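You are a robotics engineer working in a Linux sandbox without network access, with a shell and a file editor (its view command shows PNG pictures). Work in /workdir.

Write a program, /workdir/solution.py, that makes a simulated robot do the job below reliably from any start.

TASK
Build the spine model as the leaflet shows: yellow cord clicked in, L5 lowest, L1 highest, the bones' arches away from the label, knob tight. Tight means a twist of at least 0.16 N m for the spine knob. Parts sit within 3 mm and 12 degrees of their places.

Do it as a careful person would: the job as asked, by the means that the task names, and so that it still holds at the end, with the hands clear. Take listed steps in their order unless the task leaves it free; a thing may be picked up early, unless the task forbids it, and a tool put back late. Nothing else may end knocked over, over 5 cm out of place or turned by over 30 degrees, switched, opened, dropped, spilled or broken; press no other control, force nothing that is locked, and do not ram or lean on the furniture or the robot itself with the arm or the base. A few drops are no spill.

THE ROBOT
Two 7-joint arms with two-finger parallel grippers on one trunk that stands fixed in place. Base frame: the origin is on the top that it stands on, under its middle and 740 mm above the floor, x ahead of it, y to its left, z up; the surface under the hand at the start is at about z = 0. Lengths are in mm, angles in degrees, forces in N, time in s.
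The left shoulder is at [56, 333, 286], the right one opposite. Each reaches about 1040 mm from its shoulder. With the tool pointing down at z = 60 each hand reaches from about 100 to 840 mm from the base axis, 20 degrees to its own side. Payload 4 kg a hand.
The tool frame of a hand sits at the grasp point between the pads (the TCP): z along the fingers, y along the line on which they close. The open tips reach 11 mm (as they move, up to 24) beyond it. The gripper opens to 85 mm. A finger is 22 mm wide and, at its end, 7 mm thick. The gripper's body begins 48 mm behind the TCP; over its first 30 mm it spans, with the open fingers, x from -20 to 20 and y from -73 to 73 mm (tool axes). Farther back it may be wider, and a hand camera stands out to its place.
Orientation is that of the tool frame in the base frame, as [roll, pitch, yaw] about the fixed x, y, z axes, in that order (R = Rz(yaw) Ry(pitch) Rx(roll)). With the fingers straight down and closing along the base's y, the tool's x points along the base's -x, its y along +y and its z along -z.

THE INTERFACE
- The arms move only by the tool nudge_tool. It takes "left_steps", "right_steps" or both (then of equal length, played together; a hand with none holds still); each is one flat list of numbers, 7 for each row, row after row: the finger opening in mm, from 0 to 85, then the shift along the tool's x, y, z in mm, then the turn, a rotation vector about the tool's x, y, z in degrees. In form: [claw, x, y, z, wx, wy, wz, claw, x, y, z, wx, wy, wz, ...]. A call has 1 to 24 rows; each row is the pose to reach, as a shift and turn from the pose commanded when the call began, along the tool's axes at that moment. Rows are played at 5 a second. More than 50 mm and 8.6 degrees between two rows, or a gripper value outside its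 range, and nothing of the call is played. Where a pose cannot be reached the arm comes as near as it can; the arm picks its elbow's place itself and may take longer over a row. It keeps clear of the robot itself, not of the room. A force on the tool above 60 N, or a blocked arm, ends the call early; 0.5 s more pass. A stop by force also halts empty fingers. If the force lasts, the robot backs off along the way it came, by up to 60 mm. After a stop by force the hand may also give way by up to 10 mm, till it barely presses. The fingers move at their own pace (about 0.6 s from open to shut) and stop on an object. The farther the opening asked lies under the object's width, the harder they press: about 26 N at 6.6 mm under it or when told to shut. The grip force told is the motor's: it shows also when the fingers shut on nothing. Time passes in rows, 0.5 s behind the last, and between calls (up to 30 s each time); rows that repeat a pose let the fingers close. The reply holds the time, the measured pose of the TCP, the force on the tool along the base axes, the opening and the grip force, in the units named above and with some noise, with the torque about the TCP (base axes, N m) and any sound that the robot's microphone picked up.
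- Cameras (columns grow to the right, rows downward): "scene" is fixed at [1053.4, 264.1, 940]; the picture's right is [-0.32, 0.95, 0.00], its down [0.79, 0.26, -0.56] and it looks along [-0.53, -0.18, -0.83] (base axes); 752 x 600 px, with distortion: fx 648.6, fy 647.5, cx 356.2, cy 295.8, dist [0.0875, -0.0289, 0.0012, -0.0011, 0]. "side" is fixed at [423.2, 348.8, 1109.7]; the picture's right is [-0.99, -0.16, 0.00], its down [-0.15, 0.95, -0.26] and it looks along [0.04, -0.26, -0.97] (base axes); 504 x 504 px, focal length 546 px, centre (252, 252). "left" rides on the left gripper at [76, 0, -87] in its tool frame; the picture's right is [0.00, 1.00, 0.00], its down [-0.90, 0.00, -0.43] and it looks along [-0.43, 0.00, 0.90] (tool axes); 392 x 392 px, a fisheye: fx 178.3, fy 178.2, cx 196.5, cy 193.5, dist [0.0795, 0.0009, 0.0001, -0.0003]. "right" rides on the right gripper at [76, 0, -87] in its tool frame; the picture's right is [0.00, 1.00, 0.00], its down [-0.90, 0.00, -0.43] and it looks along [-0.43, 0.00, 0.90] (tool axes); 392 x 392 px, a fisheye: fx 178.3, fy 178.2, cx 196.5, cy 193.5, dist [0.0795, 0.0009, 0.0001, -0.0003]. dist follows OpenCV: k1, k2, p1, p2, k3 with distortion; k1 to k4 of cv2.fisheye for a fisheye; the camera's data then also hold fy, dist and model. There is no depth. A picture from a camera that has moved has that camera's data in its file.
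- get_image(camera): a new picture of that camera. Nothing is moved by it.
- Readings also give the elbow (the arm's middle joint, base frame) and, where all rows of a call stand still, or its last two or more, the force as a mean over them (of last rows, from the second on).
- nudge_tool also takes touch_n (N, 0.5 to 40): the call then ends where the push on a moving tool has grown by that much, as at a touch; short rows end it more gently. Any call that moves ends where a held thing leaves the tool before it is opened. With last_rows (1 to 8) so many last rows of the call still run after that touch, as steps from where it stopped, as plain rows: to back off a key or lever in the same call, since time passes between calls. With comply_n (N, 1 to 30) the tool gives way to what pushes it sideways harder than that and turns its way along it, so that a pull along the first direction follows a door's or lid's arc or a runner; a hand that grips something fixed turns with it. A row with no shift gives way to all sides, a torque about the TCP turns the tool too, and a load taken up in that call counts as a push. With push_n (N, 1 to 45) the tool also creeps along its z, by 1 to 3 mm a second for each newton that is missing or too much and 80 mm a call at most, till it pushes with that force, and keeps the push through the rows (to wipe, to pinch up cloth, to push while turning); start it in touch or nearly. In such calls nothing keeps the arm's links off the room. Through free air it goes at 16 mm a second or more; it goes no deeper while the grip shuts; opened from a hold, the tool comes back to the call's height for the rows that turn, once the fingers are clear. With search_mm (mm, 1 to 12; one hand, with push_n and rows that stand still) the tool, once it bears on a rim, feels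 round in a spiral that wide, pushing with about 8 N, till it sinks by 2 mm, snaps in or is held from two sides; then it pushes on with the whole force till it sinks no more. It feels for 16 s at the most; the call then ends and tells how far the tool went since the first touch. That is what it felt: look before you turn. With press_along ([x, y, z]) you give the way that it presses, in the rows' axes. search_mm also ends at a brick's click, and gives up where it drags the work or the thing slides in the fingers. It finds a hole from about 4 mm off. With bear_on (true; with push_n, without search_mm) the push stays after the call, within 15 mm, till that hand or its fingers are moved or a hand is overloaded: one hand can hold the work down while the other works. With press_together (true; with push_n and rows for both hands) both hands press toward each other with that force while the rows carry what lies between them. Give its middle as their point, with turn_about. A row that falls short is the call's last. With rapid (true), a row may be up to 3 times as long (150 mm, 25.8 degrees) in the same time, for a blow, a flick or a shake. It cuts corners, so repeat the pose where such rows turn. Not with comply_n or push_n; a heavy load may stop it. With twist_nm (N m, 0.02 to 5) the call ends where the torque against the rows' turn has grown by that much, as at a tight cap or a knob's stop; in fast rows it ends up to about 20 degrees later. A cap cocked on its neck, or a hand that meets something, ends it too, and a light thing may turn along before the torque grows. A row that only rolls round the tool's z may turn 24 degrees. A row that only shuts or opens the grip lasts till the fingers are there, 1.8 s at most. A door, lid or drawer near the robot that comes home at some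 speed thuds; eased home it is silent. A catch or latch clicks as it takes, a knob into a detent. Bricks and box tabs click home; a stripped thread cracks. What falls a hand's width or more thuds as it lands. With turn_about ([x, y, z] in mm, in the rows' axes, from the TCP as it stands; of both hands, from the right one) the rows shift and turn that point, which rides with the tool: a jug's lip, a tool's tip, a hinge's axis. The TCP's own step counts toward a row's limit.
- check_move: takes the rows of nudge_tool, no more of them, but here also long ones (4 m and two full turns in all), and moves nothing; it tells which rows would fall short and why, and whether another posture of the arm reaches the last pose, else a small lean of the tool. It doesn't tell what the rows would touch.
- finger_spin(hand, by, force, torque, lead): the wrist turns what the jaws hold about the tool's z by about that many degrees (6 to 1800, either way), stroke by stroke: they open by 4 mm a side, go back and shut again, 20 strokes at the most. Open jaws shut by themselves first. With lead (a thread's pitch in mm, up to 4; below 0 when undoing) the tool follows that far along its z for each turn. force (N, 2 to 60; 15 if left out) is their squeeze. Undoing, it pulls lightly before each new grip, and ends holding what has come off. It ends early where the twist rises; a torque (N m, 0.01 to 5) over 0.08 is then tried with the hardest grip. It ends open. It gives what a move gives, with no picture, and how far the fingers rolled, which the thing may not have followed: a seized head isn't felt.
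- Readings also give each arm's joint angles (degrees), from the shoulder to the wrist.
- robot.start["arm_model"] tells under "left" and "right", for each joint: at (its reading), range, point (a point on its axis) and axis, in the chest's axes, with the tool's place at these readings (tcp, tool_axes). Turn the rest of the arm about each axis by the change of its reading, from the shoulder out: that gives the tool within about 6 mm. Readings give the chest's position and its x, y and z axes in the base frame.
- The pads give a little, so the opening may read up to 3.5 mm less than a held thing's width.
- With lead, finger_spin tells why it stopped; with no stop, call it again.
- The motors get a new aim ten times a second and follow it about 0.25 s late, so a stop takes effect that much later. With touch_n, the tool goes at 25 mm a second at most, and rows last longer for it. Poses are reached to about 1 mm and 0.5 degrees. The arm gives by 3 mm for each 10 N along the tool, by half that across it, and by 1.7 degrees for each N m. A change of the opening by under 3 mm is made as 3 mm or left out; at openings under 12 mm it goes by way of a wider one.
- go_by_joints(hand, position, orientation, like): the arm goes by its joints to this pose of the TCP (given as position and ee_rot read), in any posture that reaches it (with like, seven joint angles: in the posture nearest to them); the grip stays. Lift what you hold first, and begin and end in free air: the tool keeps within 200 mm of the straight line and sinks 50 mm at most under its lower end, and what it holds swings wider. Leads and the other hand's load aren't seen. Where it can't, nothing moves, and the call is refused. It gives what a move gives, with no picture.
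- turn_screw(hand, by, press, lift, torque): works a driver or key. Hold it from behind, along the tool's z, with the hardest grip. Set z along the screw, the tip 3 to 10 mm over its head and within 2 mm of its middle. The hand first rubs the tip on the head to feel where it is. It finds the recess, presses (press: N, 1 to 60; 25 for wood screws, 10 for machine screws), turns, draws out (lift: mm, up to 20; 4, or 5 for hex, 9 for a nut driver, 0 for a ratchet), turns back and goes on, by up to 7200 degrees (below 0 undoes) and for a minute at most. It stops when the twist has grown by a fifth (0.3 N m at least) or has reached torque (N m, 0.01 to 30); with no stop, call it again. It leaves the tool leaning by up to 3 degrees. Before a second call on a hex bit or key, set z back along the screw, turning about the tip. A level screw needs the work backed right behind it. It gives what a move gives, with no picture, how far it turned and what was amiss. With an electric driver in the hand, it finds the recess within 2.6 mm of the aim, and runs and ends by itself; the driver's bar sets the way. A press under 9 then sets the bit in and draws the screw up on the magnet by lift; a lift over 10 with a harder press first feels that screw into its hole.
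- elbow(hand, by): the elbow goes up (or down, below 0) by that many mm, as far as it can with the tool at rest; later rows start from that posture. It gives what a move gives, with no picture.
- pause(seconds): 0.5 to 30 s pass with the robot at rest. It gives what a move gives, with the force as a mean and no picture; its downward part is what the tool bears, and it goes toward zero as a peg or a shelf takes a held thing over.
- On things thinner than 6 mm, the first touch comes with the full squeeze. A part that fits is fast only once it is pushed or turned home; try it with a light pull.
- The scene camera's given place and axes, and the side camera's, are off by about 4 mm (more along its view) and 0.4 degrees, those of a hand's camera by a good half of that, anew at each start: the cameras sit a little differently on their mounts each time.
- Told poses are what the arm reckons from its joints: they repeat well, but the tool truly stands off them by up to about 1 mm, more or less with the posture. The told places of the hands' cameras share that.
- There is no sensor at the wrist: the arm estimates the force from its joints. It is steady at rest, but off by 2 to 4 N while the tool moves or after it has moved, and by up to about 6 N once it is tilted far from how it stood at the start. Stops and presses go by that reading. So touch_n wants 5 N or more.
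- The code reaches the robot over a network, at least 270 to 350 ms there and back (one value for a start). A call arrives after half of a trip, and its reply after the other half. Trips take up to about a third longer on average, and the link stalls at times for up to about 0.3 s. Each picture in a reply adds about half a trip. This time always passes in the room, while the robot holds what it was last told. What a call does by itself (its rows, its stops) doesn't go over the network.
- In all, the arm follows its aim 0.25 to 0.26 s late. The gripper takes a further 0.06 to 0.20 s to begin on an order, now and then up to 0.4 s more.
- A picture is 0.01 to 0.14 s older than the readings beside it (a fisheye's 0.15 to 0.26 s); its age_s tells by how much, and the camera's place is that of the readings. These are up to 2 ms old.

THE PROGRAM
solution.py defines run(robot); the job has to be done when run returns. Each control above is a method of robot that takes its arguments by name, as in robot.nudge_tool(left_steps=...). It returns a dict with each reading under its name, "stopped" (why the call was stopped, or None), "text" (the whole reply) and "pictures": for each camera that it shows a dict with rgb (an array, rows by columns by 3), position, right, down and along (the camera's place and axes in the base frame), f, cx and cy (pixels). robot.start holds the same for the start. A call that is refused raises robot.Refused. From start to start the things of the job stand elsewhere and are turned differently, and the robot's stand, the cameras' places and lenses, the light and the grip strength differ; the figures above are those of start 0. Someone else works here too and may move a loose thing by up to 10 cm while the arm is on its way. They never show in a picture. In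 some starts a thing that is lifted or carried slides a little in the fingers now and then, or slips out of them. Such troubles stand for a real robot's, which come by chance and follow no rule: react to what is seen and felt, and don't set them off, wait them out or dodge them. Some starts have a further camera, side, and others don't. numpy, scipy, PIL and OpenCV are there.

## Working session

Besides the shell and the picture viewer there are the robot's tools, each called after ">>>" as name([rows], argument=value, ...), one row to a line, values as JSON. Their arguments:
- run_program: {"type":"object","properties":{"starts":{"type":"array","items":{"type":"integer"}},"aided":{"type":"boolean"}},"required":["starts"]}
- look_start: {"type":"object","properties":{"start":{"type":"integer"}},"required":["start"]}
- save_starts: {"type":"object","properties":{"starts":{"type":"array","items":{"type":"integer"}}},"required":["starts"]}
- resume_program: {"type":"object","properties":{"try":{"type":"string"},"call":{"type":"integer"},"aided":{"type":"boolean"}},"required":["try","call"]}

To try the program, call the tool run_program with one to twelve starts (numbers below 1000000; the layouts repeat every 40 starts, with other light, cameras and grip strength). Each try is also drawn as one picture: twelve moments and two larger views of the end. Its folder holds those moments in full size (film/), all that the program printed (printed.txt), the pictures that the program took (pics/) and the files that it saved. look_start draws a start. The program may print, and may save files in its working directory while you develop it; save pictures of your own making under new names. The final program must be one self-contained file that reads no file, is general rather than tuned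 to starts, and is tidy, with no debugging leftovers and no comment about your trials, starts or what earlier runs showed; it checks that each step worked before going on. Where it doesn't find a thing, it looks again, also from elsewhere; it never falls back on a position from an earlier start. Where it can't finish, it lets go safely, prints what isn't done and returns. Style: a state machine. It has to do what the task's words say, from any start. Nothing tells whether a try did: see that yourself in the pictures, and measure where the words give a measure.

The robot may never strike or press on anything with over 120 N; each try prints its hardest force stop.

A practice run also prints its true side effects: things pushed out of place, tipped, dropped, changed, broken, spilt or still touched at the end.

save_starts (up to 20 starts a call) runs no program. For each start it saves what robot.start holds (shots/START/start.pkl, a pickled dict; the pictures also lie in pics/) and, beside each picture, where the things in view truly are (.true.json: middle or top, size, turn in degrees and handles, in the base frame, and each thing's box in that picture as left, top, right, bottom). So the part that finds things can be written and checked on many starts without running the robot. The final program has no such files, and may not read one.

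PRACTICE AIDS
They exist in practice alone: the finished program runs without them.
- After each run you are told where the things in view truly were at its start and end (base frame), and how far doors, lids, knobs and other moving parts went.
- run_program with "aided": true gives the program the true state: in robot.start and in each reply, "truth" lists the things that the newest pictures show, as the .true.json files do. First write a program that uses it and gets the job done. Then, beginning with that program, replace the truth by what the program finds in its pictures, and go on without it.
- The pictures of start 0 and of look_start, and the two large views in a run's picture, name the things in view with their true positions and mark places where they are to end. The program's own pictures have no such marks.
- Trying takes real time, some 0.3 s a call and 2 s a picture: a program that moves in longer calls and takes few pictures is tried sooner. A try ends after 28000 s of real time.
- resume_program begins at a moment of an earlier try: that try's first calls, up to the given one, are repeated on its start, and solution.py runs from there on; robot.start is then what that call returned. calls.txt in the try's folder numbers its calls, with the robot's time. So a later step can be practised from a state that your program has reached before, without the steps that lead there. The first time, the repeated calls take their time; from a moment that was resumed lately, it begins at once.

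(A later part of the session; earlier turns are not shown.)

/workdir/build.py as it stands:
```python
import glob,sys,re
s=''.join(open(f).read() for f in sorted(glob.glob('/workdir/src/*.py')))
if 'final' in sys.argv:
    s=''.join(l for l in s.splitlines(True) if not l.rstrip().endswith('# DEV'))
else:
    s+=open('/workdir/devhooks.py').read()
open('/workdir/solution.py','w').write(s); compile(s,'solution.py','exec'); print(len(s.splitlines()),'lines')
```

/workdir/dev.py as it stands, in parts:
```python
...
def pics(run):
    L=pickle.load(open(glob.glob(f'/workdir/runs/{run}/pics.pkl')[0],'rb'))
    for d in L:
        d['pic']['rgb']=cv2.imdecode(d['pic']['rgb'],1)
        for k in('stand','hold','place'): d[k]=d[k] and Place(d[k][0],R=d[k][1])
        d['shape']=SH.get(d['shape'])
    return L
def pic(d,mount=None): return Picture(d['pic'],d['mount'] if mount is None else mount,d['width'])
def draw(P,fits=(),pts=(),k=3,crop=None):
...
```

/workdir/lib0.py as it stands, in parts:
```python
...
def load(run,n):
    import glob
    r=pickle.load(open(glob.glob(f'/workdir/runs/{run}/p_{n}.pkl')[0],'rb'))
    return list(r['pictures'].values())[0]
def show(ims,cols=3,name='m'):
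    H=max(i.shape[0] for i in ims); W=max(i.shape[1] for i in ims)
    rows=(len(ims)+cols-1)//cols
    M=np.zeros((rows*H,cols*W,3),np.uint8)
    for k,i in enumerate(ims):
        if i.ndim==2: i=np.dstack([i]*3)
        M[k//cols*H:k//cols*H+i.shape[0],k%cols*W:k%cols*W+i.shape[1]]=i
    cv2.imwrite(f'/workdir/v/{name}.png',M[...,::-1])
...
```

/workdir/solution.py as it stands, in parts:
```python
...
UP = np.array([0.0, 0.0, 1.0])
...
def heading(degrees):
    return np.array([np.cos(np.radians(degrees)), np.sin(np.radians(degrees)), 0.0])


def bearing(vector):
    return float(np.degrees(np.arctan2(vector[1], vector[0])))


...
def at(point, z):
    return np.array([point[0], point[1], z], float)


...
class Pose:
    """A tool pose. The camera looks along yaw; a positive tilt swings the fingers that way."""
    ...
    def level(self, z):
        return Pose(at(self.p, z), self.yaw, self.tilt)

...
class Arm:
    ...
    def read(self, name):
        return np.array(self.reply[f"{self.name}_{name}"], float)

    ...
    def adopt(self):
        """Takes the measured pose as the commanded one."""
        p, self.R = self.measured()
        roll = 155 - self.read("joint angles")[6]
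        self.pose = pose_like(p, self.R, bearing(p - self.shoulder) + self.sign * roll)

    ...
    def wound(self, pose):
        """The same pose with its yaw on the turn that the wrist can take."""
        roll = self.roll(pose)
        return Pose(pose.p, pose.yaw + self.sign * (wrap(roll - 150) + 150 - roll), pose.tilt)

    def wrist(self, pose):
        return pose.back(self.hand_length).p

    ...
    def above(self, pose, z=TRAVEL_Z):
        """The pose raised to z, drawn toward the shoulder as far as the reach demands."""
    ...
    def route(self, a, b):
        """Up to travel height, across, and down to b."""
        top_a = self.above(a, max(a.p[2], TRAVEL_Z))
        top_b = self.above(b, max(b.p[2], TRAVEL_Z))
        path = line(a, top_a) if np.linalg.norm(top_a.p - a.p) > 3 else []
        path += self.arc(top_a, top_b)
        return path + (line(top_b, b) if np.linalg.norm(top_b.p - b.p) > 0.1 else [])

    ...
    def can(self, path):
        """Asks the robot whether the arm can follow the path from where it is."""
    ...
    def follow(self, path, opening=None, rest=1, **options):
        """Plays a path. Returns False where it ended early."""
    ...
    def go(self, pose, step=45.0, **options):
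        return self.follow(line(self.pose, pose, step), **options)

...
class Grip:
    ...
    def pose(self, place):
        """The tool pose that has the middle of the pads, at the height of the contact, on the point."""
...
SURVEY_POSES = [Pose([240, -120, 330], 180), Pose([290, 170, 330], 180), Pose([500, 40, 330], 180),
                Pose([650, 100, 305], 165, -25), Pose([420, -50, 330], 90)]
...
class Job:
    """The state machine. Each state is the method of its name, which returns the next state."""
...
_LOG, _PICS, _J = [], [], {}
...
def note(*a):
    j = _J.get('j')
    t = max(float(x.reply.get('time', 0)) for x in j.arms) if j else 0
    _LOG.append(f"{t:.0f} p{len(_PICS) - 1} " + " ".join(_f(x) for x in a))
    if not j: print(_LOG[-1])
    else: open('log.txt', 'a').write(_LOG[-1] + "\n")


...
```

>>> run_program(starts=[1,2,3,4])

```text
start 1: the program ran to its end; ended at 1246 s after 566 calls; force stops 0; side effects: none; picture: runs/018_start1/film.png
truly, at the start (base frame, mm): spine stand middle [445.0, 24.0, 121.0], turned -83.0 degrees; sacrum middle [322.0, -177.0, 18.0], turned -12.0 degrees; spinal disc middle [179.0, -136.0, 5.0], turned 109.0 degrees; vertebra middle [704.0, 75.0, 15.0], turned 48.0 degrees; spinal disc middle [172.0, 80.0, 5.0], turned 55.0 degrees; vertebra middle [695.0, -65.0, 15.0], turned -6.0 degrees; spinal disc middle [161.0, 318.0, 5.0], turned -6.0 degrees; vertebra middle [598.0, 200.0, 15.0], turned -5.0 degrees; spinal disc middle [327.0, -82.0, 5.0], turned 53.0 degrees; vertebra middle [585.0, -81.0, 15.0], turned 178.0 degrees; spinal disc middle [460.0, -102.0, 5.0], turned -18.0 degrees; vertebra middle [837.0, -45.0, 15.0], turned -64.0 degrees; spinal disc middle [412.0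, 159.0, 5.0], turned 73.0 degrees; yellow nerve cord middle [137.0, -36.0, 96.0], turned -110.0 degrees; spine knob middle [321.0, 117.0, 8.0], turned -40.0 degrees; leaflet middle [647.0, -286.0, 133.0], turned 176.0 degrees
truly, at the end (base frame, mm): spine stand middle [445.0, 24.0, 121.0], turned -83.0 degrees; sacrum middle [456.0, 25.0, 38.0], turned -85.0 degrees; spinal disc middle [446.0, 24.0, 159.0], turned 98.0 degrees; vertebra middle [470.0, 26.0, 80.0], turned -86.0 degrees; spinal disc middle [445.0, 24.0, 192.0], turned -81.0 degrees; vertebra middle [470.0, 25.0, 113.0], turned -89.0 degrees; spinal disc middle [445.0, 25.0, 225.0], turned 96.0 degrees; vertebra middle [471.0, 26.0, 146.0], turned -86.0 degrees; spinal disc middle [446.0, 25.0, 126.0], turned -83.0 degrees; vertebra middle [471.0, 28.0, 179.0], turned -82.0 degrees; spinal disc middle [445.0, 24.0, 61.0], turned -85.0 degrees; vertebra middle [471.0, 28.0, 211.0], turned -83.0 degrees; spinal disc middle [445.0, 25.0, 93.0], turned -89.0 degrees; yellow nerve cord middle [473.0, 27.0, 134.0], turned 56.0 degrees; spine knob middle [451.0, 31.0, 243.0], turned -15.0 degrees; muscle stimulator middle [245.0, -790.0, 37.0], turned 0.0 degrees
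Setback in carry: the L2 has slipped from the fingers.
Setback in tighten: the knob does not get tight.
The knob seems to have been moved.
Setback in approach: the knob is not where it was.
Setback in approach: the knob is not where it was.
Setback in approach: the knob is not where it was.
Setback in approach: the knob is not where it was.
Setback in approach: the knob is not where it was.
Setback in approach: the knob is not where it was.
Setback in approach: the knob is not where it was.
Setback in approach: the knob is not where it was.
Not done: knob.

start 2: the program ran to its end; ended at 25 s after 12 calls; force stops 0; side effects: none; picture: runs/018_start2/film.png
truly, at the start (base frame, mm): spine stand middle [536.0, 45.0, 121.0], turned 100.0 degrees; sacrum middle [353.0, -167.0, 18.0], turned -31.0 degrees; spinal disc middle [389.0, 82.0, 5.0], turned -29.0 degrees; vertebra middle [773.0, 187.0, 15.0], turned 75.0 degrees; spinal disc middle [302.0, 85.0, 5.0], turned -65.0 degrees; vertebra middle [809.0, 35.0, 15.0], turned 155.0 degrees; spinal disc middle [213.0, 267.0, 5.0], turned -60.0 degrees; vertebra middle [633.0, 252.0, 15.0], turned 102.0 degrees; spinal disc middle [351.0, -10.0, 5.0], turned -110.0 degrees; vertebra middle [533.0, -108.0, 15.0], turned -67.0 degrees; spinal disc middle [510.0, 223.0, 5.0], turned -140.0 degrees; vertebra middle [994.0, 70.0, 15.0], turned 167.0 degrees; spinal disc middle [215.0, -71.0, 5.0], turned -127.0 degrees; yellow nerve cord middle [180.0, 37.0, 96.0], turned -106.0 degrees; spine knob middle [281.0, -43.0, 8.0], turned 166.0 degrees; leaflet middle [737.0, -286.0, 133.0], turned 178.0 degrees
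truly, at the end (base frame, mm): spine stand middle [536.0, 45.0, 121.0], turned 100.0 degrees; sacrum middle [353.0, -167.0, 18.0], turned -31.0 degrees; spinal disc middle [389.0, 82.0, 5.0], turned -29.0 degrees; vertebra middle [773.0, 187.0, 15.0], turned 75.0 degrees; spinal disc middle [302.0, 85.0, 5.0], turned -65.0 degrees; vertebra middle [809.0, 35.0, 15.0], turned 155.0 degrees; spinal disc middle [213.0, 267.0, 5.0], turned -60.0 degrees; vertebra middle [633.0, 252.0, 15.0], turned 102.0 degrees; spinal disc middle [351.0, -10.0, 5.0], turned -110.0 degrees; vertebra middle [533.0, -108.0, 15.0], turned -67.0 degrees; spinal disc middle [510.0, 223.0, 5.0], turned -140.0 degrees; vertebra middle [994.0, 70.0, 15.0], turned 167.0 degrees; spinal disc middle [215.0, -71.0, 5.0], turned -127.0 degrees; yellow nerve cord middle [180.0, 37.0, 96.0], turned -106.0 degrees; spine knob middle [281.0, -43.0, 8.0], turned 166.0 degrees; muscle stimulator middle [295.0, -790.0, 37.0], turned 0.0 degrees
Setback in survey: the left arm did not get where it was sent.
Setback in survey: the left arm did not get where it was sent.
Setback in survey: the left arm did not get where it was sent.
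Setback in survey: the left arm did not get where it was sent.
Setback in survey: the left arm did not get where it was sent.
Setback in survey: the left arm did not get where it was sent.
Setback in survey: the left arm did not get where it was sent.
Setback in survey: the left arm did not get where it was sent.
Setback in survey: the left arm did not get where it was sent.
Not done: sacrum, cord, disc, L5, disc, L4, disc, L3, disc, L2, disc, L1, disc, knob.

start 3: the program ran to its end; ended at 962 s after 474 calls; force stops 0; side effects: none; picture: runs/018_start3/film.png
truly, at the start (base frame, mm): spine stand middle [340.0, -75.0, 121.0], turned 99.0 degrees; sacrum middle [300.0, 207.0, 18.0], turned 8.0 degrees; spinal disc middle [135.0, -241.0, 5.0], turned 52.0 degrees; vertebra middle [714.0, 183.0, 15.0], turned -51.0 degrees; spinal disc middle [152.0, 212.0, 5.0], turned -92.0 degrees; vertebra middle [549.0, 17.0, 15.0], turned -23.0 degrees; spinal disc middle [425.0, 183.0, 5.0], turned 113.0 degrees; vertebra middle [532.0, 193.0, 15.0], turned -132.0 degrees; spinal disc middle [76.0, 120.0, 5.0], turned -139.0 degrees; vertebra middle [494.0, -113.0, 15.0], turned 94.0 degrees; spinal disc middle [51.0, -222.0, 5.0], turned -137.0 degrees; vertebra middle [802.0, 41.0, 15.0], turned -16.0 degrees; spinal disc middle [371.0, 91.0, 5.0], turned -9.0 degrees; yellow nerve cord middle [155.0, 28.0, 96.0], turned -69.0 degrees; spine knob middle [235.0, 20.0, 8.0], turned 88.0 degrees; cord block middle [155.0, 28.0, 16.0], turned -159.0 degrees
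truly, at the end (base frame, mm): spine stand middle [266.0, -122.0, 121.0], turned 96.0 degrees; sacrum middle [255.0, -124.0, 38.0], turned 97.0 degrees; spinal disc middle [230.0, -304.0, 5.0], turned 8.0 degrees; vertebra middle [242.0, -127.0, 80.0], turned 102.0 degrees; spinal disc middle [266.0, -122.0, 126.0], turned -82.0 degrees; vertebra middle [242.0, -127.0, 113.0], turned 101.0 degrees; spinal disc middle [267.0, -122.0, 61.0], turned 98.0 degrees; vertebra middle [241.0, -126.0, 146.0], turned 99.0 degrees; spinal disc middle [266.0, -122.0, 159.0], turned 96.0 degrees; vertebra middle [240.0, -125.0, 179.0], turned 96.0 degrees; spinal disc middle [51.0, -222.0, 5.0], turned -137.0 degrees; vertebra middle [802.0, 41.0, 15.0], turned -16.0 degrees; spinal disc middle [266.0, -122.0, 93.0], turned -85.0 degrees; yellow nerve cord middle [238.0, -126.0, 134.0], turned -62.0 degrees; spine knob middle [235.0, 20.0, 8.0], turned 88.0 degrees; muscle stimulator middle [195.0, -790.0, 37.0], turned 0.0 degrees
The stand seems to have been moved.
Setback in pick: the hand met something at the disc.
Setback in pick: the hand met something at the disc.
Setback in pick: the hand met something at the disc.
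Setback in pick: the hand met something at the disc.
Setback in pick: the hand met something at the disc.
Setback in pick: the hand met something at the disc.
Setback in pick: the hand met something at the disc.
Setback in pick: the hand met something at the disc.
Setback in pick: the hand met something at the disc.
Not done: disc, L1, disc, knob.

start 4: the program ran to its end; ended at 26 s after 12 calls; force stops 0; side effects: none; picture: runs/018_start4/film.png
truly, at the start (base frame, mm): spine stand middle [559.0, 190.0, 121.0], turned -82.0 degrees; sacrum middle [248.0, 192.0, 18.0], turned -104.0 degrees; spinal disc middle [285.0, -68.0, 5.0], turned 169.0 degrees; vertebra middle [703.0, 142.0, 15.0], turned -109.0 degrees; spinal disc middle [92.0, -5.0, 5.0], turned -59.0 degrees; vertebra middle [702.0, -52.0, 15.0], turned 174.0 degrees; spinal disc middle [175.0, -66.0, 5.0], turned -176.0 degrees; vertebra middle [442.0, -122.0, 15.0], turned 10.0 degrees; spinal disc middle [410.0, 78.0, 5.0], turned -38.0 degrees; vertebra middle [572.0, -59.0, 15.0], turned -112.0 degrees; spinal disc middle [487.0, 47.0, 5.0], turned 85.0 degrees; vertebra middle [856.0, 44.0, 15.0], turned -5.0 degrees; spinal disc middle [396.0, -9.0, 5.0], turned -70.0 degrees; yellow nerve cord middle [298.0, 43.0, 96.0], turned -107.0 degrees; spine knob middle [353.0, -126.0, 8.0], turned 58.0 degrees; cord block middle [298.0, 43.0, 16.0], turned 163.0 degrees
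truly, at the end (base frame, mm): spine stand middle [559.0, 190.0, 121.0], turned -82.0 degrees; sacrum middle [248.0, 192.0, 18.0], turned -104.0 degrees; spinal disc middle [285.0, -68.0, 5.0], turned 169.0 degrees; vertebra middle [703.0, 142.0, 15.0], turned -109.0 degrees; spinal disc middle [92.0, -5.0, 5.0], turned -59.0 degrees; vertebra middle [702.0, -52.0, 15.0], turned 174.0 degrees; spinal disc middle [175.0, -66.0, 5.0], turned -176.0 degrees; vertebra middle [442.0, -122.0, 15.0], turned 10.0 degrees; spinal disc middle [410.0, 78.0, 5.0], turned -38.0 degrees; vertebra middle [572.0, -59.0, 15.0], turned -112.0 degrees; spinal disc middle [487.0, 47.0, 5.0], turned 85.0 degrees; vertebra middle [856.0, 44.0, 15.0], turned -5.0 degrees; spinal disc middle [396.0, -9.0, 5.0], turned -70.0 degrees; yellow nerve cord middle [298.0, 43.0, 96.0], turned -107.0 degrees; spine knob middle [353.0, -126.0, 8.0], turned 58.0 degrees; muscle stimulator middle [245.0, -790.0, 37.0], turned 0.0 degrees
Setback in survey: the left arm did not get where it was sent.
Setback in survey: the left arm did not get where it was sent.
Setback in survey: the left arm did not get where it was sent.
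Setback in survey: the left arm did not get where it was sent.
Setback in survey: the left arm did not get where it was sent.
Setback in survey: the left arm did not get where it was sent.
Setback in survey: the left arm did not get where it was sent.
Setback in survey: the left arm did not get where it was sent.
Setback in survey: the left arm did not get where it was sent.
Not done: sacrum, cord, disc, L5, disc, L4, disc, L3, disc, L2, disc, L1, disc, knob.
```

```bash
cd /workdir; ls runs | tail -4; for d in runs/018*; do echo $d; tail -1 $d/log.txt; done
```

```text
018_start1
018_start2
018_start3
018_start4
runs/018_start1
1246 p148 real 2683.7
runs/018_start2
24 p-1 real 29.9
runs/018_start3
962 p126 real 1932.4
runs/018_start4
26 p-1 real 30.9
```

```bash
cd /workdir; head -3 runs/018_start2/log.txt | cut -c1-300; grep -E "stud|rod |cannot|reply|SETB|spin|seated|mount|MOVED" runs/018_start1/log.txt | grep -v "thud)$" | cut -c1-200 | head -75
```

```text
11 p-1 SETBACK survey the left arm did not get where it was sent
12 p-1 SETBACK survey the left arm did not get where it was sent
13 p-1 SETBACK survey the left arm did not get where it was sent
74 p9   cannot 24 left hand would fall short: row 18, 19, 20, 21, 22 (row 18: joint 6, 7 at its end (1 is at the shoulder); short by 2.0 mm and 41.0 degrees; another posture of the arm reaches the las
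85 p11 mount [2.70 -0.73 3.32 -0.20 -0.06 0.35] 0.19 ((disc 7) (knob 5) (stand 4) (sacrum 4) (disc 4) (disc 4) (disc 4))
85 p11   cannot 24 left hand would fall short: row 15, 16, 17, 18, 19, 20, 21, 22, 23, 24 (row 15: joint 6, 7 at its end (1 is at the shoulder); short by 4.0 mm and 66.0 degrees; another posture of th
130 p14 stud sacrum (0 0) [0.11 -0.08 231.7] [-0.30 -1.10 -1.40]
135 p14 rod (0 0 0) [-0.51 -0.21 164.6] 164.5 [0.50 -0.70 -1.70]
140 p15 seated sacrum 0.99 
174 p18   reply plug_in [476.2 25.9 221.1] 8.80 (heard: snap)
180 p19 seated cord 0.92 
180 p19   cannot 24 left hand would fall short: row 20, 21, 22, 23 (row 20: joint 7 at its end (1 is at the shoulder); short by 1.0 mm and 8.0 degrees; another posture of the arm reaches the last pose
180 p19   cannot 24 left hand would fall short: row 20, 21, 22, 23 (row 20: joint 7 at its end (1 is at the shoulder); short by 1.0 mm and 13.0 degrees; another posture of the arm reaches the last pos
207 p22 stud disc (0 0) [0.33 0.12 232.4] [0.80 -0.20 -0.30]
211 p22 rod (0 0 0) [-0.14 -0.25 174.9] 175.1 [-0.80 -1.10 -1.60]
216 p23 seated disc 0.75 
270 p28 stud L5 (0 0) [-0.08 0.08 231.6] [0.70 -0.80 -0.60]
274 p28 rod (0 0 0) [-0.33 0.51 172.5] 172.9 [-0.10 -1.10 0.30]
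279 p29 seated L5 0.98 0.14
309 p32 stud disc (0 0) [-0.60 0.15 231.8] [0.30 -0.30 0.80]
314 p32 rod (0 0 0) [-0.26 0.41 175.2] 175.3 [-0.10 -1.50 0.40]
319 p33 seated disc 0.88 
352 p38   cannot 24 right hand would fall short: row 18, 19, 20, 21, 22 (row 18: joint 6, 7 at its end (1 is at the shoulder); short by 1.0 mm and 39.0 degrees; another posture of the arm reaches the 
363 p40 mount [-1.95 -0.86 -3.02 -0.21 0.01 0.30] 0.16 ((disc 7) (stand 4) (L2 4) (knob 4) (disc 4) (L4 4) (disc 3))
363 p40   cannot 24 right hand would fall short: row 18, 19 (row 18: joint 7 at its end (1 is at the shoulder); short by 1.0 mm and 20.0 degrees; another posture of the arm reaches the last pose)
363 p40   cannot 24 right hand would fall short: row 18, 19, 20, 21, 22, 23 (row 18: joint 7 at its end (1 is at the shoulder); short by 3.0 mm and 39.0 degrees; another posture of the arm reaches the
397 p43 stud L4 (0 0) [0.13 0.07 232.3] [1.00 0.60 0.10]
402 p43 rod (0 0 0) [0.59 -0.29 172.0] 171.7 [-2.10 -1.10 0.70]
407 p44 seated L4 0.78 0.37
437 p47 stud disc (0 0) [-0.22 0.14 232.1] [0.40 2.10 1.40]
441 p47 rod (0 0 0) [0.26 0.83 175.5] 175.4 [0.30 -0.60 2.40]
446 p48 seated disc 0.92 
455 p48   cannot 24 left hand would fall short: row 20, 21, 22, 23 (row 20: joint 6, 7 at its end (1 is at the shoulder); short by 10.0 mm and 0.0 degrees; another posture of the arm reaches the last 
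483 p51 stud L3 (0 0) [-0.13 -0.18 231.8] [1.20 -0.30 0.00]
487 p51 rod (0 0 0) [-0.22 0.63 171.8] 172.1 [0.90 0.00 0.20]
492 p52 seated L3 0.93 0.17
492 p52   cannot 24 left hand would fall short: row 18, 19, 20, 21, 22, 23, 24 (row 18: joint 6, 7 at its end (1 is at the shoulder); short by 1.0 mm and 47.0 degrees; another posture of the arm reach
518 p55 stud disc (0 0) [-0.27 -0.07 231.8] [1.40 -0.70 0.50]
522 p55 rod (0 0 0) [-0.47 -0.25 175.1] 175.4 [0.60 0.50 1.00]
527 p56 seated disc 0.88 
527 p56   cannot 24 left hand would fall short: row 13, 14, 15, 16, 17, 18, 19, 20, 21, 22, 23, 24 (row 13: joint 6, 7 at its end (1 is at the shoulder); short by 5.0 mm and 104.0 degrees; another pos
527 p56   cannot 24 left hand would fall short: row 18, 19, 20, 21, 22, 23, 24 (row 18: joint 7 at its end (1 is at the shoulder); short by 4.0 mm and 97.0 degrees; another posture of the arm reaches 
527 p56   cannot 24 left hand would fall short: row 18, 19, 20, 21, 22, 23, 24 (row 18: joint 7 at its end (1 is at the shoulder); short by 12.0 mm and 108.0 degrees; another posture of the arm reache
537 p56   cannot 24 right hand would fall short: row 22, 23 (row 22: joint 6, 7 at its end (1 is at the shoulder); short by 3.0 mm and 20.0 degrees; another posture of the arm reaches the last pose)
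558 p58   reply carry [573.6 -47.9 71.7] 16.4 (stopped in row 6 (right hand): the held thing left the tool; the commanded pose is now the measured one)
558 p58 SETBACK carry the L2 has slipped from the fingers
622 p66 stud L2 (0 0) [0.05 0.36 230.3] [0.60 -0.40 0.20]
627 p66 rod (0 0 0) [0.88 0.26 170.8] 172.2 [0.20 -2.40 0.20]
632 p67 seated L2 0.87 0.36
660 p70 stud disc (0 0) [0.16 0.44 230.5] [0.60 -0.60 0.10]
664 p70 rod (0 0 0) [0.11 0.55 187.8] 188.5 [0.60 -0.90 3.30]
669 p71 seated disc 0.88 
737 p76 stud L1 (0 0) [0.18 -0.36 231.8] [-1.90 -0.40 -2.10]
740 p76 rod (0 0 0) [0.17 0.49 197.3] 197.5 [-0.10 0.40 0.10]
745 p77 seated L1 1.00 0.37
745 p77   cannot 24 right hand would fall short: row 18, 19, 20, 21, 22, 23, 24 (row 18: the arm would meet the other arm; short by 6.0 mm and 114.0 degrees; no clear posture reaches the last pose fro
745 p77   cannot 24 right hand would fall short: row 17, 18, 19, 20, 21, 22, 23, 24 (row 17: joint 6, 7 at its end (1 is at the shoulder); short by 5.0 mm and 87.0 degrees; no clear posture reaches th
745 p77   cannot 24 right hand would fall short: row 18, 20, 21, 22, 23, 24 (row 18: the arm would meet the other arm; short by 17.0 mm and 324.0 degrees; no clear posture reaches the last pose from h
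745 p77   cannot 24 right hand would fall short: row 18, 19, 20, 21, 22, 23, 24 (row 18: joint 6 at its end (1 is at the shoulder); short by 15.0 mm and 318.0 degrees; another posture of the arm reach
745 p77   cannot 24 right hand would fall short: row 17, 18, 19, 20, 21, 22, 23, 24 (row 17: joint 6 at its end (1 is at the shoulder); short by 16.0 mm and 332.0 degrees; another posture of the arm r
745 p77   cannot 24 right hand would fall short: row 18, 19, 20, 21, 22, 23, 24 (row 18: joint 6 at its end (1 is at the shoulder); short by 16.0 mm and 315.0 degrees; another posture of the arm reach
802 p82 stud disc (0 0) [-0.08 0.46 232.3] [0.90 0.20 -0.30]
804 p82 rod (0 0 0) [0.18 -0.47 221.3] 221.5 [-0.10 -1.20 -0.20]
809 p83 seated disc 1.00 
836 p86 stud knob (0 0) [-0.25 -0.16 235.8] [-0.20 0.30 3.00]
885 p86 spin 550.0 the grip shut on nothing [445.9 25.5 283.0] [-0.02 -0.08 0.07]
887 p86 spin 0.00 the jaws are shut, and hold nothing [445.9 25.5 283.0] [-0.02 -0.08 0.07]
889 p86 spin 0.00 the jaws are shut, and hold nothing [445.9 25.5 283.0] [-0.02 -0.08 0.05]
892 p86 spin 0.00 the jaws are shut, and hold nothing [445.9 25.5 283.0] [0.00 -0.05 0.04]
894 p86 spin 0.00 the jaws are shut, and hold nothing [445.9 25.5 283.0] [-0.03 -0.08 0.06]
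897 p86 spin 0.00 the jaws are shut, and hold nothing [445.9 25.5 283.0] [-0.02 -0.07 0.06]
899 p86 spin 0.00 the jaws are shut, and hold nothing [445.9 25.5 283.0] [-0.03 -0.07 0.03]
902 p86 spin 0.00 the jaws are shut, and hold nothing [445.9 25.5 283.0] [0.01 -0.07 0.05]
902 p86 SETBACK tighten the knob does not get tight
941 p92 MOVED knob [308.1 382.3 0.00]
974 p99 SETBACK approach the knob is not where it was
1011 p106 SETBACK approach the knob is not where it was
1047 p113 SETBACK approach the knob is not where it was
```

```bash
cd /workdir; grep -E "stud|cannot|SETB|mount|MOVED|fetch" runs/018_start3/log.txt | cut -c1-220 | head -40; grep -B4 -m1 "met something" runs/018_start3/log.txt | cut -c1-300
```

```text
69 p9   cannot 24 left hand would fall short: row 16, 17, 18, 19, 20, 21, 22 (row 16: joint 6, 7 at its end (1 is at the shoulder); short by 2.0 mm and 57.0 degrees; another posture of the arm reaches the last pose)
81 p11 mount [-0.16 -1.04 0.89 -0.16 0.28 0.05] 0.18 ((disc 7) (disc 7) (sacrum 4) (knob 4) (L3 4) (L4 4) (disc 3))
108 p12 MOVED stand [341.7 -72.2 0.00]
171 p20 stud sacrum (0 0) [-0.08 0.24 231.9] [1.00 -0.80 -0.10]
214 p25   cannot 24 left hand would fall short: row 18, 19, 20, 21, 22, 23, 24 (row 18: joint 6, 7 at its end (1 is at the shoulder); short by 4.0 mm and 81.0 degrees; another posture of the arm reaches the last pose)
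214 p25   cannot 24 left hand would fall short: row 19, 20, 21, 22, 23, 24 (row 19: joint 7 at its end (1 is at the shoulder); short by 3.0 mm and 45.0 degrees; another posture of the arm reaches the last pose)
214 p25   cannot 24 left hand would fall short: row 19, 20, 21, 22, 23, 24 (row 19: joint 6, 7 at its end (1 is at the shoulder); short by 2.0 mm and 36.0 degrees; another posture of the arm reaches the last pose)
241 p28 stud disc (0 0) [0.44 0.27 231.5] [1.00 0.40 0.00]
250 p29   cannot 24 left hand would fall short: row 19, 20, 21, 22, 23, 24 (row 19: joint 7 at its end (1 is at the shoulder); short by 8.0 mm and 67.0 degrees; another posture of the arm reaches the last pose)
250 p29   cannot 24 left hand would fall short: row 19, 20, 21, 22, 23, 24 (row 19: joint 6, 7 at its end (1 is at the shoulder); short by 6.0 mm and 55.0 degrees; another posture of the arm reaches the last pose)
250 p29   cannot 24 left hand would fall short: row 17, 18, 19, 20, 21, 22, 23, 24 (row 17: joint 6, 7 at its end (1 is at the shoulder); short by 17.0 mm and 118.0 degrees; another posture of the arm reaches the last po
250 p29 plan L5 left fetch [0.00 -1.00 14.0] 90 0 [692.2 168.0 24.3] 53.2 [641.9 102.2 69.3] 53.3 0 3
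306 p34 stud L5 (0 0) [0.44 0.47 231.6] [1.00 -0.80 0.30]
340 p38 stud disc (0 0) [0.44 0.57 231.8] [0.10 -1.30 1.30]
379 p42 stud L4 (0 0) [0.79 0.81 231.9] [1.30 -0.90 -0.80]
396 p43   cannot 24 right hand would fall short: row 13, 14, 15, 17, 18, 19, 20, 21, 22, 23, 24 (row 13: joint 6, 7 at its end (1 is at the shoulder); short by 4.0 mm and 16.0 degrees; another posture of the arm reaches 
421 p48   cannot 24 right hand would fall short: row 17, 18, 19 (row 17: joint 6, 7 at its end (1 is at the shoulder); short by 2.0 mm and 28.0 degrees; another posture of the arm reaches the last pose)
432 p50 mount [1.13 2.22 -1.42 -0.23 0.18 -0.02] 0.11 ((L2 7) (stand 4) (knob 3) (disc 3) (L3 2) (disc 2) (disc 2))
462 p53 stud disc (0 0) [0.05 -0.17 232.2] [-0.70 -0.20 0.10]
500 p57 stud L3 (0 0) [-0.17 0.28 232.3] [-1.30 -0.40 1.20]
538 p61 stud disc (0 0) [-0.53 0.31 231.8] [-0.60 0.80 0.40]
571 p65 stud L2 (0 0) [-0.15 0.24 232.0] [-0.90 -0.50 0.20]
588 p66   cannot 24 left hand would fall short: row 21, 22, 23, 24 (row 21: the arm would meet the other arm; short by 7.0 mm and 0.0 degrees; another posture of the arm reaches the last pose)
588 p66   cannot 24 left hand would fall short: row 21, 22, 23, 24 (row 21: the arm would meet the other arm; short by 6.0 mm and 0.0 degrees; another posture of the arm reaches the last pose)
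588 p66   cannot 24 left hand would fall short: row 21, 22, 23, 24 (row 21: the arm would meet the other arm; short by 11.0 mm and 0.0 degrees; another posture of the arm reaches the last pose)
588 p66   cannot 24 right hand would fall short: row 24 (row 24: joint 4 at its end (1 is at the shoulder); short by 9.0 mm and 0.0 degrees; no clear posture reaches the last pose from here; it does with the tool turned 
588 p66   cannot 24 left hand would fall short: row 21, 22, 23, 24 (row 21: the arm would meet the other arm; short by 10.0 mm and 0.0 degrees; another posture of the arm reaches the last pose)
588 p66   cannot 24 right hand would fall short: row 21 (row 21: joint 4 at its end (1 is at the shoulder); short by 21.0 mm and 218.0 degrees; another posture of the arm reaches the last pose)
588 p66   cannot 24 right hand would fall short: row 18, 19 (row 18: the arm would meet the robot's body; short by 80.0 mm and 0.0 degrees; another posture of the arm reaches the last pose)
588 p66   cannot 24 right hand would fall short: row 21 (row 21: joint 4 at its end (1 is at the shoulder); short by 26.0 mm and 214.0 degrees; another posture of the arm reaches the last pose)
588 p66   cannot 24 right hand would fall short: row 18, 19 (row 18: the arm would meet the robot's body; short by 80.0 mm and 0.0 degrees; another posture of the arm reaches the last pose)
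588 p66   cannot 24 right hand would fall short: row 21 (row 21: joint 4 at its end (1 is at the shoulder); short by 27.0 mm and 213.0 degrees; another posture of the arm reaches the last pose)
588 p66   cannot 24 right hand would fall short: row 18, 19 (row 18: the arm would meet the robot's body; short by 80.0 mm and 0.0 degrees; another posture of the arm reaches the last pose)
588 p66   cannot 24 right hand would fall short: row 24 (row 24: the arm would meet the robot's body; short by 21.0 mm and 0.0 degrees; no clear posture reaches the last pose from here; it does with the tool turned by [-
588 p66   cannot 24 right hand would fall short: row 24 (row 24: the arm would meet the robot's body; short by 10.0 mm and 0.0 degrees; no clear posture reaches the last pose from here; it does with the tool turned by [-
588 p66   cannot 24 right hand would fall short: row 22 (row 22: joint 4 at its end (1 is at the shoulder); short by 28.0 mm and 214.0 degrees; another posture of the arm reaches the last pose)
588 p66   cannot 24 right hand would fall short: row 18 (row 18: the arm would meet the robot's body; short by 60.0 mm and 0.0 degrees; another posture of the arm reaches the last pose)
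588 p66   cannot 24 right hand would fall short: row 22, 23, 24 (row 22: joint 4 at its end (1 is at the shoulder); short by 30.0 mm and 211.0 degrees; another posture of the arm reaches the last pose)
588 p66   cannot 24 right hand would fall short: row 18 (row 18: the arm would meet the robot's body; short by 60.0 mm and 0.0 degrees; another posture of the arm reaches the last pose)
588 p66   cannot 24 right hand would fall short: row 17, 20, 21, 22, 23, 24 (row 17: the arm would meet the robot's body; short by 26.0 mm and 0.0 degrees; another posture of the arm reaches the last pose)
643 p68   reply approach [220.2 -280.5 305.1] 85.2 (hardest press of base, trunk or arm so far: 78 N stops so far: 1)
647 p69   reply approach [224.9 -300.5 68.0] 85.2 (hardest press of base, trunk or arm so far: 78 N stops so far: 1)
647 p70 near disc [0.04 -2.88 0.00] -1.87 0.96
651 p70   reply pick [225.5 -303.3 22.3] 60.1 (hardest press of base, trunk or arm so far: 78 N stops so far: 1)
651 p70 SETBACK pick the hand met something at the disc
```

```bash
cd /workdir; python - <<'E'
import pickle,numpy as np
np.set_printoptions(precision=1,suppress=True,linewidth=200)
for s in (0,2,4):
    st=pickle.load(open(f'shots/{s}/start.pkl','rb'))
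    m=st['arm_model']['left']
    if s==0:
        for k in m: print(k,np.array(m[k]).round(2).tolist())
    for h in('left','right'): print(s,h,st[h+'_position'],st[h+'_ee_rot'],st[h+'_joint angles'],st[h+'_elbow'])
E
cat runs/018_start2/calls.txt | head -5; grep -E "plan knob|plan disc" runs/018_start1/log.txt | tail -2 | cut -c1-200; awk '$1>=588 && $1<=651' runs/018_start3/log.txt | grep -v "cannot\|rejected" | cut -c1-220
```

```text
at [-54.49, 29.24, -79.44, 99.55, 29.68, 76.5, 148.91]
range [[-175.0, 175.0], [-126.0, 126.0], [-175.0, 175.0], [2.0, 145.0], [-175.0, 175.0], [-117.0, 117.0], [-175.0, 175.0]]
point [[60.0, 330.0, -128.3], [55.6, 333.1, 0.0], [110.1, 420.5, 183.6], [167.6, 499.0, 370.2], [339.1, 389.5, 324.7], [427.3, 336.3, 300.1], [427.4, 336.3, 132.6]]
axis [[0.0, 0.0, -1.0], [-0.81, 0.58, 0.0], [0.28, 0.4, 0.87], [0.35, 0.8, -0.48], [0.83, -0.5, -0.23], [0.52, 0.86, 0.0], [0.0, 0.0, -1.0]]
1 5.7 s nudge_tool
2 7.3 s nudge_tool
3 11.2 s nudge_tool
4 12.2 s nudge_tool
5 13.3 s nudge_tool
1179 p139 plan knob left  [0.00 0.00 8.00] 20.0 0.00 [309.0 383.8 25.7] 7.79 [445.1 24.7 280.7] 180.0 5 29
1218 p146 plan knob left  [0.00 0.00 8.00] 20.0 0.00 [306.5 383.7 25.7] 7.69 [445.1 24.1 280.7] 180.0 5 29
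588 p66 plan disc right fetch [0.00 0.00 5.00] 270 -56 [143.6 -246.1 22.5] 84.3 [233.7 -314.3 67.5] 85.9 0 7
611 p68 near disc [-0.07 -1.30 0.00] 0.70 0.91
617 p68 grip disc 48.7 [1.01 -0.73 0.89]
623 p68   reply set_down [231.7 -312.7 58.2] 48.7 (hardest press of base, trunk or arm so far: 78 N stops so far: 1 stopped in row 5 (right hand): the arm was blocked (hand on something outside); the commanded pose is no
624 p68   reply set_down [231.1 -312.3 59.1] 60.1 (hardest press of base, trunk or arm so far: 78 N stops so far: 1)
625 p68   reply set_down [237.6 -349.0 82.9] 60.1 (hardest press of base, trunk or arm so far: 78 N stops so far: 1)
625 p68 down [229.9 -301.3 34.8] 9.95
628 p68   reply choose [237.7 -349.2 304.6] 60.1 (hardest press of base, trunk or arm so far: 78 N stops so far: 1)
632 p68   reply choose [280.6 -745.9 358.1] 60.1 (hardest press of base, trunk or arm so far: 78 N stops so far: 1)
632 p68 plan disc left  [0.00 0.00 5.00] 90.0 0.00 [229.9 -301.3 22.4] 174.9 [266.5 -120.7 277.4] 251.5 5 22
643 p68   reply approach [220.2 -280.5 305.1] 85.2 (hardest press of base, trunk or arm so far: 78 N stops so far: 1)
647 p69   reply approach [224.9 -300.5 68.0] 85.2 (hardest press of base, trunk or arm so far: 78 N stops so far: 1)
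647 p70 near disc [0.04 -2.88 0.00] -1.87 0.96
651 p70   reply pick [225.5 -303.3 22.3] 60.1 (hardest press of base, trunk or arm so far: 78 N stops so far: 1)
651 p70 SETBACK pick the hand met something at the discTraceback (most recent call last):
  File "<stdin>", line 7, in <module>
numpy._core._exceptions._UFuncOutputCastingError: Cannot cast ufunc 'multiply' output from dtype('float64') to dtype('bool') with casting rule 'same_kind'
```

```bash
cd /workdir; python - <<'E'
from dev import *
from PIL import Image
D=pics('018_start1')
ims=[draw(pic(D[i]),k=2,crop=(96,96,296,296)) for i in (85,86)]
f=np.array(Image.open('runs/018_start1/film.png').convert('RGB'))
ims.append(cv2.resize(f[600:1000,70:570],(500,400)))
ims.append(draw(pic(D[91]),k=1))
show(ims,4)
E
```

```text
(no output)
```

View /workdir/v/m.png

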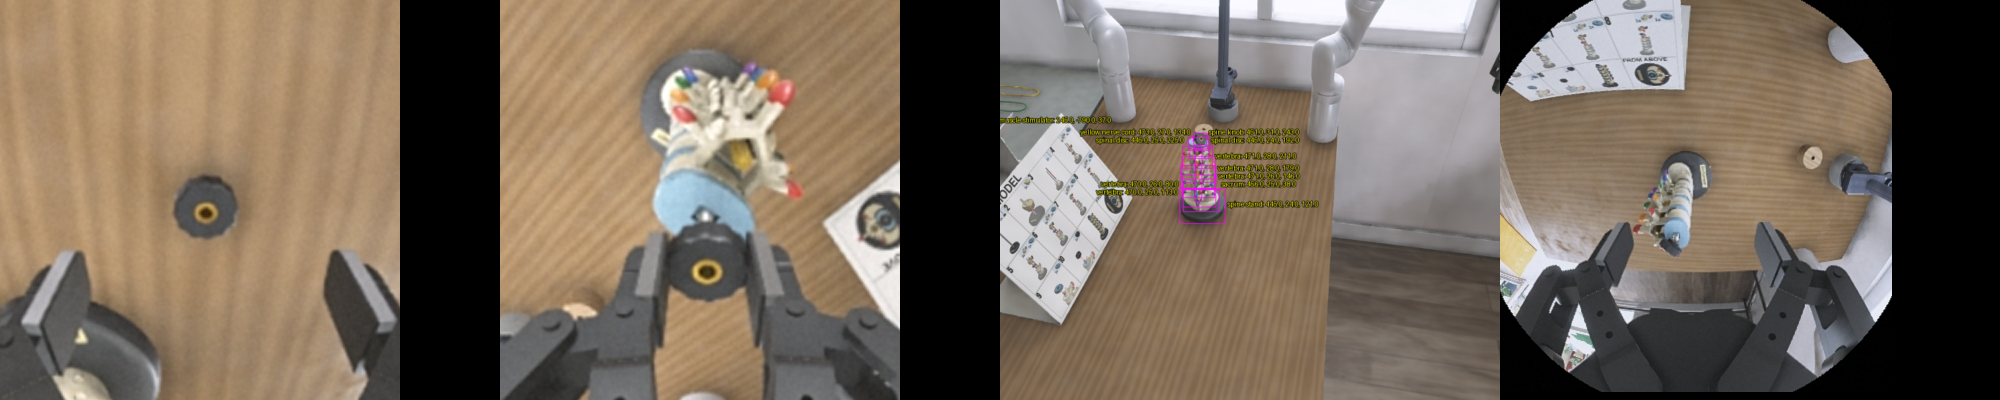

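```bash
cd /workdir; grep -n -B12 -A8 "finger_spin" runs/014_start0/solution.py | cut -c1-260 | tail -26; grep -v "^left_\|^right_\|^chest" runs/014_start0/printed.txt | cut -c1-250; grep "left_position\|left_force\|left_joint" runs/014_start0/printed.txt; awk '$1>=809 && $1<=886' runs/018_start1/log.txt | cut -c1-200; awk '$2>=830 && $2<=890' runs/018_start1/calls.txt
```

```text
14-    park(R)
15-    kn=[t for t in T if t['name']=='spine knob'][0]; st=[t for t in T if t['name']=='spine stand'][0]
16-    a=L
17-    q=a.wound(Pose(at(kn['centre'],70),90))
18-    a.travel(q,opening=45); pic(a,'knob_pre')
19-    a.go(q.level(25.5)); print(a.grip(0)); pic(a,'knob_h0')
20-    a.go(q.level(100)); pic(a,'knob_h')
21-    q=a.wound(Pose(at(st['centre'],280),120))
22-    a.travel(q.moved(40*heading(120))); pic(a,'knob_side')
23-    a.go(q); pic(a,'knob_over')
24-    a.go(q.level(255),touch_n=5); print(a.reply['text']); pic(a,'knob_on')
25-    for i in range(4):
26:        r=robot.finger_spin(hand='left',by=1800,lead=1,torque=0.2,force=15); print(r['text']); a.reply=r; a.adopt(); pic(a,'spun')
27-        if r['stopped']: break
28-    a.go(a.pose.level(320),opening=60); pic(a,'end')
knob_pre [('spine stand', [375.0, 121.0, 121.0], -82.0, 0), ('spine knob', [277.0, -28.0, 8.0], 160.0, 0)]
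29.2
knob_h0 [('spine stand', [375.0, 121.0, 121.0], -82.0, 0), ('spine knob', [276.0, -28.0, 8.0], 161.0, 0)]
knob_h [('spine stand', [375.0, 121.0, 121.0], -82.0, 0), ('spine knob', [276.0, -28.0, 83.0], 161.0, 0)]
knob_side [('spine stand', [375.0, 121.0, 121.0], -82.0, 0), ('spine knob', [355.0, 156.0, 262.0], -169.0, 1)]
knob_over [('spine stand', [375.0, 121.0, 121.0], -82.0, 0), ('spine knob', [374.0, 121.0, 262.0], -169.0, 1)]
time: 27.8
left joints allow a turn about the tool's z of: [150.0, -270.0]
stopped in row 1 (left hand): the force on the tool changed by as much as was asked; the commanded pose now lies on the row's line, as far along as the tool got
knob_on [('spine stand', [375.0, 121.0, 121.0], -82.0, 0), ('spine knob', [375.0, 121.0, 244.0], -169.0, 0)]
time: 89.8
fingers rolled: 850.0
strokes: 6
spun [('spine stand', [375.0, 121.0, 121.0], -82.0, 0), ('spine knob', [375.0, 121.0, 241.0], 62.0, 0)]
time: 151.9
fingers rolled: 790.0
strokes: 5
spun [('spine stand', [374.0, 121.0, 121.0], -82.0, 0), ('spine knob', [374.0, 121.0, 239.0], -6.0, 0)]
time: 205.1
fingers rolled: 502.0
strokes: 5
stopped: the twist at the wrist rose to the torque asked for
spun [('spine stand', [374.0, 121.0, 121.0], -82.0, 0), ('spine knob', [374.0, 121.0, 238.0], -162.0, 0)]
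end [('spine stand', [374.0, 121.0, 121.0], -82.0, 0), ('spine knob', [374.0, 121.0, 238.0], -162.0, 0)]
left_position: [375.0, 121.2, 261.7]
left_force: [0.0, 0.2, 0.8]
left_joint angles: [48.4, 12.3, 18.5, 101.8, -4.2, 66.5, 31.4]
left_position: [374.9, 121.7, 258.4]
left_force: [2.2, 0.1, -0.1]
left_joint angles: [5.0, 15.9, -36.1, 100.7, 10.1, 66.7, 146.6]
left_position: [374.8, 121.5, 255.8]
left_force: [1.7, 0.2, -0.8]
left_joint angles: [-17.6, 47.7, -96.7, 100.8, 47.8, 87.6, 175.5]
left_position: [374.7, 121.9, 253.6]
left_force: [1.8, 1.6, -2.5]
left_joint angles: [-16.5, 27.4, -71.6, 101.8, 28.1, 70.2, 113.4]
809 p83 seated disc 1.00 
809 p83 plan knob right  [0.00 0.00 8.00] 0.00 0.00 [322.0 116.1 25.7] 59.6 [446.0 24.0 280.7] 180.0 4 27
816 p85 near knob [0.63 0.67 0.00] 0.00 0.96
821 p85 grip knob 29.6 [0.13 0.45 0.23]
831 p86 stand [446.9 24.1 0.00] 0.44 [445.5 23.9 0.00] -84.6 0.45
831 p86 held knob 0.89 [-5.17 0.22 6.11] [-0.06 -2.50 -0.12]
836 p86 stud knob (0 0) [-0.25 -0.16 235.8] [-0.20 0.30 3.00]
885 p86 spin 550.0 the grip shut on nothing [445.9 25.5 283.0] [-0.02 -0.08 0.07]
400 830.6 s nudge_tool
401 830.9 s get_image
402 832.6 s nudge_tool
403 835.7 s nudge_tool
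404 884.6 s finger_spin
405 887.0 s finger_spin
406 889.4 s finger_spin
```

```bash
cd /workdir; python - <<'E'
import pickle,numpy as np
for s in (0,1,2,3,4):
    st=pickle.load(open(f'shots/{s}/start.pkl','rb'))
    for h in('left','right'): print(s,h,st[h+'_position'],st[h+'_ee_rot'],st[h+'_joint angles'],st[h+'_elbow'])
E
ls runs/018_start1/film
```

```text
0 left [427.6, 336.2, 276.4] [179.9, 0.1, -179.9] [-54.5, 29.2, -79.4, 99.6, 29.7, 76.5, 148.9] [167.8, 499.1, 655.9]
0 right [453.2, -77.1, 316.1] [-180.0, 0.0, 179.9] [16.3, 24.2, -25.6, 76.6, 10.3, 81.5, 138.5] [225.1, -288.2, 671.0]
1 left [497.6, 381.3, 339.6] [180.0, 0.0, 179.9] [31.3, 23.9, 59.2, 80.5, -20.4, 86.9, -153.2] [214.0, 245.9, 668.0]
1 right [439.8, -135.7, 293.0] [-180.0, -0.1, 179.9] [-0.5, 21.7, -39.4, 87.5, 14.0, 75.8, 139.5] [212.0, -337.9, 678.1]
2 left [476.1, 262.6, 267.1] [-180.0, 0.0, -180.0] [139.3, -49.4, 84.3, 94.6, 49.1, 91.3, 123.5] [306.1, 527.0, 565.1]
2 right [446.4, -111.5, 266.3] [180.0, 0.1, -180.0] [6.3, 24.2, -34.0, 88.0, 14.0, 72.0, 137.7] [229.0, -318.0, 671.0]
3 left [426.2, 172.7, 292.0] [-180.0, 0.0, 180.0] [0.4, 15.9, -29.6, 93.0, 8.1, 73.3, 148.6] [173.1, 335.0, 690.9]
3 right [362.5, -100.4, 351.8] [180.0, 0.0, -180.0] [20.6, 10.3, -20.0, 87.4, 3.5, 82.8, 139.2] [130.9, -310.0, 700.1]
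4 left [458.3, 292.2, 294.1] [-180.0, 0.0, 180.0] [132.7, -46.9, 80.1, 94.8, 46.1, 93.9, 127.0] [273.0, 544.8, 577.9]
4 right [452.1, -84.1, 262.4] [179.9, 0.0, 180.0] [16.2, 25.1, -23.7, 85.1, 10.3, 71.9, 138.8] [231.0, -286.1, 667.9]
00_0s.png
01_58s.png
02_111s.png
03_144s.png
04_211s.png
05_293s.png
06_403s.png
07_570s.png
08_782s.png
09_935s.png
10_1094s.png
11_1246s.png
```

```bash
cd /workdir; grep -h "rejected" runs/018_start1/log.txt runs/018_start3/log.txt | grep "True [0-9-]*\.[0-9]*$" | awk '$6=="False"{print $4,$5,$10}' | sort | uniq -c | sort -k4 -n | awk '{printf "%s %s %s; ",$2,$3,$4}' | cut -c1-900; cat > /tmp/exp.py <<'E'


def run(robot):
    import time
    j=_J['j']=Job(robot); arm=j.arms[0]
    def sw(arm):
        w=arm.wrist(arm.pose); e=arm.read('elbow'); a=(w-arm.shoulder)/np.linalg.norm(w-arm.shoulder)
        up=UP-a[2]*a; up/=np.linalg.norm(up); d=e-arm.shoulder
        return float(np.degrees(np.arctan2(d@np.cross(up,a),d@up)))*arm.sign
    def st(n,arm): note(n,arm.name[0],arm.pose.p,'roll',arm.roll(arm.pose),'sw',sw(arm),arm.read('joint angles').round(),[x[:90] for x in arm.reply['text'].split('chest axes')[-1].split('\n')[1:]])
    def byj(arm,pose):
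        az=bearing(pose.p-arm.shoulder)
        t=time.time()
        try:
            arm.reply=robot.go_by_joints(hand=arm.name,position=list(map(float,pose.p)),orientation=list(map(float,Rotation.from_matrix(pose.R).as_euler('xyz',degrees=True))),like=[-arm.sign*az,20,0,80,0,80,180-arm.roll(pose)])
            arm.adopt()
        except robot.Refused as e: note('refused',e)
        note('took',time.time()-t)
    for a in j.arms:
        st('start',a); a.go(a.pose.level(380))
    R=j.arms[1]
    byj(R,Pose(at(R.shoulder, 380) + 470 * heading(R.sign * 62), R.sign * 212)); st('park',R)
    byj(arm,arm.wound(Pose([290,170,380],180))); st('byj',arm)
    for p in SURVEY_POSES: arm.follow(arm.route(arm.pose,arm.wound(p))); st('survey',arm)
    for reset in (0,1):
      for x,y,roll in ((300,170,30),(450,320,320),(420,-60,20),(300,170,300),(650,330,10)):
        q=Pose([x,y,120],bearing(np.array([x,y,0])-arm.shoulder)+roll)
        c=arm.can(arm.route(arm.pose,q))
        arm.follow(arm.route(arm.pose,arm.above(q))); st(f'top can={c}',arm)
        if reset:
            t=time.time(); arm.reply=robot.elbow(hand='left',by=300); arm.adopt(); st(f' elbow {time.time()-t:.1f}',arm)
        arm.go(q); st('  low',arm); arm.go(arm.above(q))
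E
python build.py; cat /tmp/exp.py >> solution.py
```

```text
sacrum left 50.4; L5 left 53.1; L2 right 118.6; L2 left 125.1; disc left 223.3; L5 left 233.1; disc left 274.3; L4 right 297.0; L2 left 305.1; 
1581 lines
```

>>> run_program(starts=[2])

```text
start 2: the program ran to its end; ended at 169 s after 62 calls; force stops 0; side effects: none; picture: runs/019_start2/film.png
truly, at the start (base frame, mm): spine stand middle [536.0, 45.0, 121.0], turned 100.0 degrees; sacrum middle [353.0, -167.0, 18.0], turned -31.0 degrees; spinal disc middle [389.0, 82.0, 5.0], turned -29.0 degrees; vertebra middle [773.0, 187.0, 15.0], turned 75.0 degrees; spinal disc middle [302.0, 85.0, 5.0], turned -65.0 degrees; vertebra middle [809.0, 35.0, 15.0], turned 155.0 degrees; spinal disc middle [213.0, 267.0, 5.0], turned -60.0 degrees; vertebra middle [633.0, 252.0, 15.0], turned 102.0 degrees; spinal disc middle [351.0, -10.0, 5.0], turned -110.0 degrees; vertebra middle [533.0, -108.0, 15.0], turned -67.0 degrees; spinal disc middle [510.0, 223.0, 5.0], turned -140.0 degrees; vertebra middle [994.0, 70.0, 15.0], turned 167.0 degrees; spinal disc middle [215.0, -71.0, 5.0], turned -127.0 degrees; yellow nerve cord middle [180.0, 37.0, 96.0], turned -106.0 degrees; spine knob middle [281.0, -43.0, 8.0], turned 166.0 degrees; leaflet middle [737.0, -286.0, 133.0], turned 178.0 degrees
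truly, at the end (base frame, mm): spine stand middle [536.0, 45.0, 121.0], turned 100.0 degrees; sacrum middle [353.0, -167.0, 18.0], turned -31.0 degrees; spinal disc middle [389.0, 82.0, 5.0], turned -29.0 degrees; vertebra middle [773.0, 187.0, 15.0], turned 75.0 degrees; spinal disc middle [302.0, 85.0, 5.0], turned -65.0 degrees; vertebra middle [809.0, 35.0, 15.0], turned 155.0 degrees; spinal disc middle [213.0, 267.0, 5.0], turned -60.0 degrees; vertebra middle [633.0, 252.0, 15.0], turned 102.0 degrees; spinal disc middle [351.0, -10.0, 5.0], turned -110.0 degrees; vertebra middle [533.0, -108.0, 15.0], turned -67.0 degrees; spinal disc middle [510.0, 223.0, 5.0], turned -140.0 degrees; vertebra middle [994.0, 70.0, 15.0], turned 167.0 degrees; spinal disc middle [215.0, -71.0, 5.0], turned -127.0 degrees; yellow nerve cord middle [180.0, 37.0, 96.0], turned -106.0 degrees; spine knob middle [281.0, -43.0, 8.0], turned 166.0 degrees; muscle stimulator middle [295.0, -790.0, 37.0], turned 0.0 degrees
```

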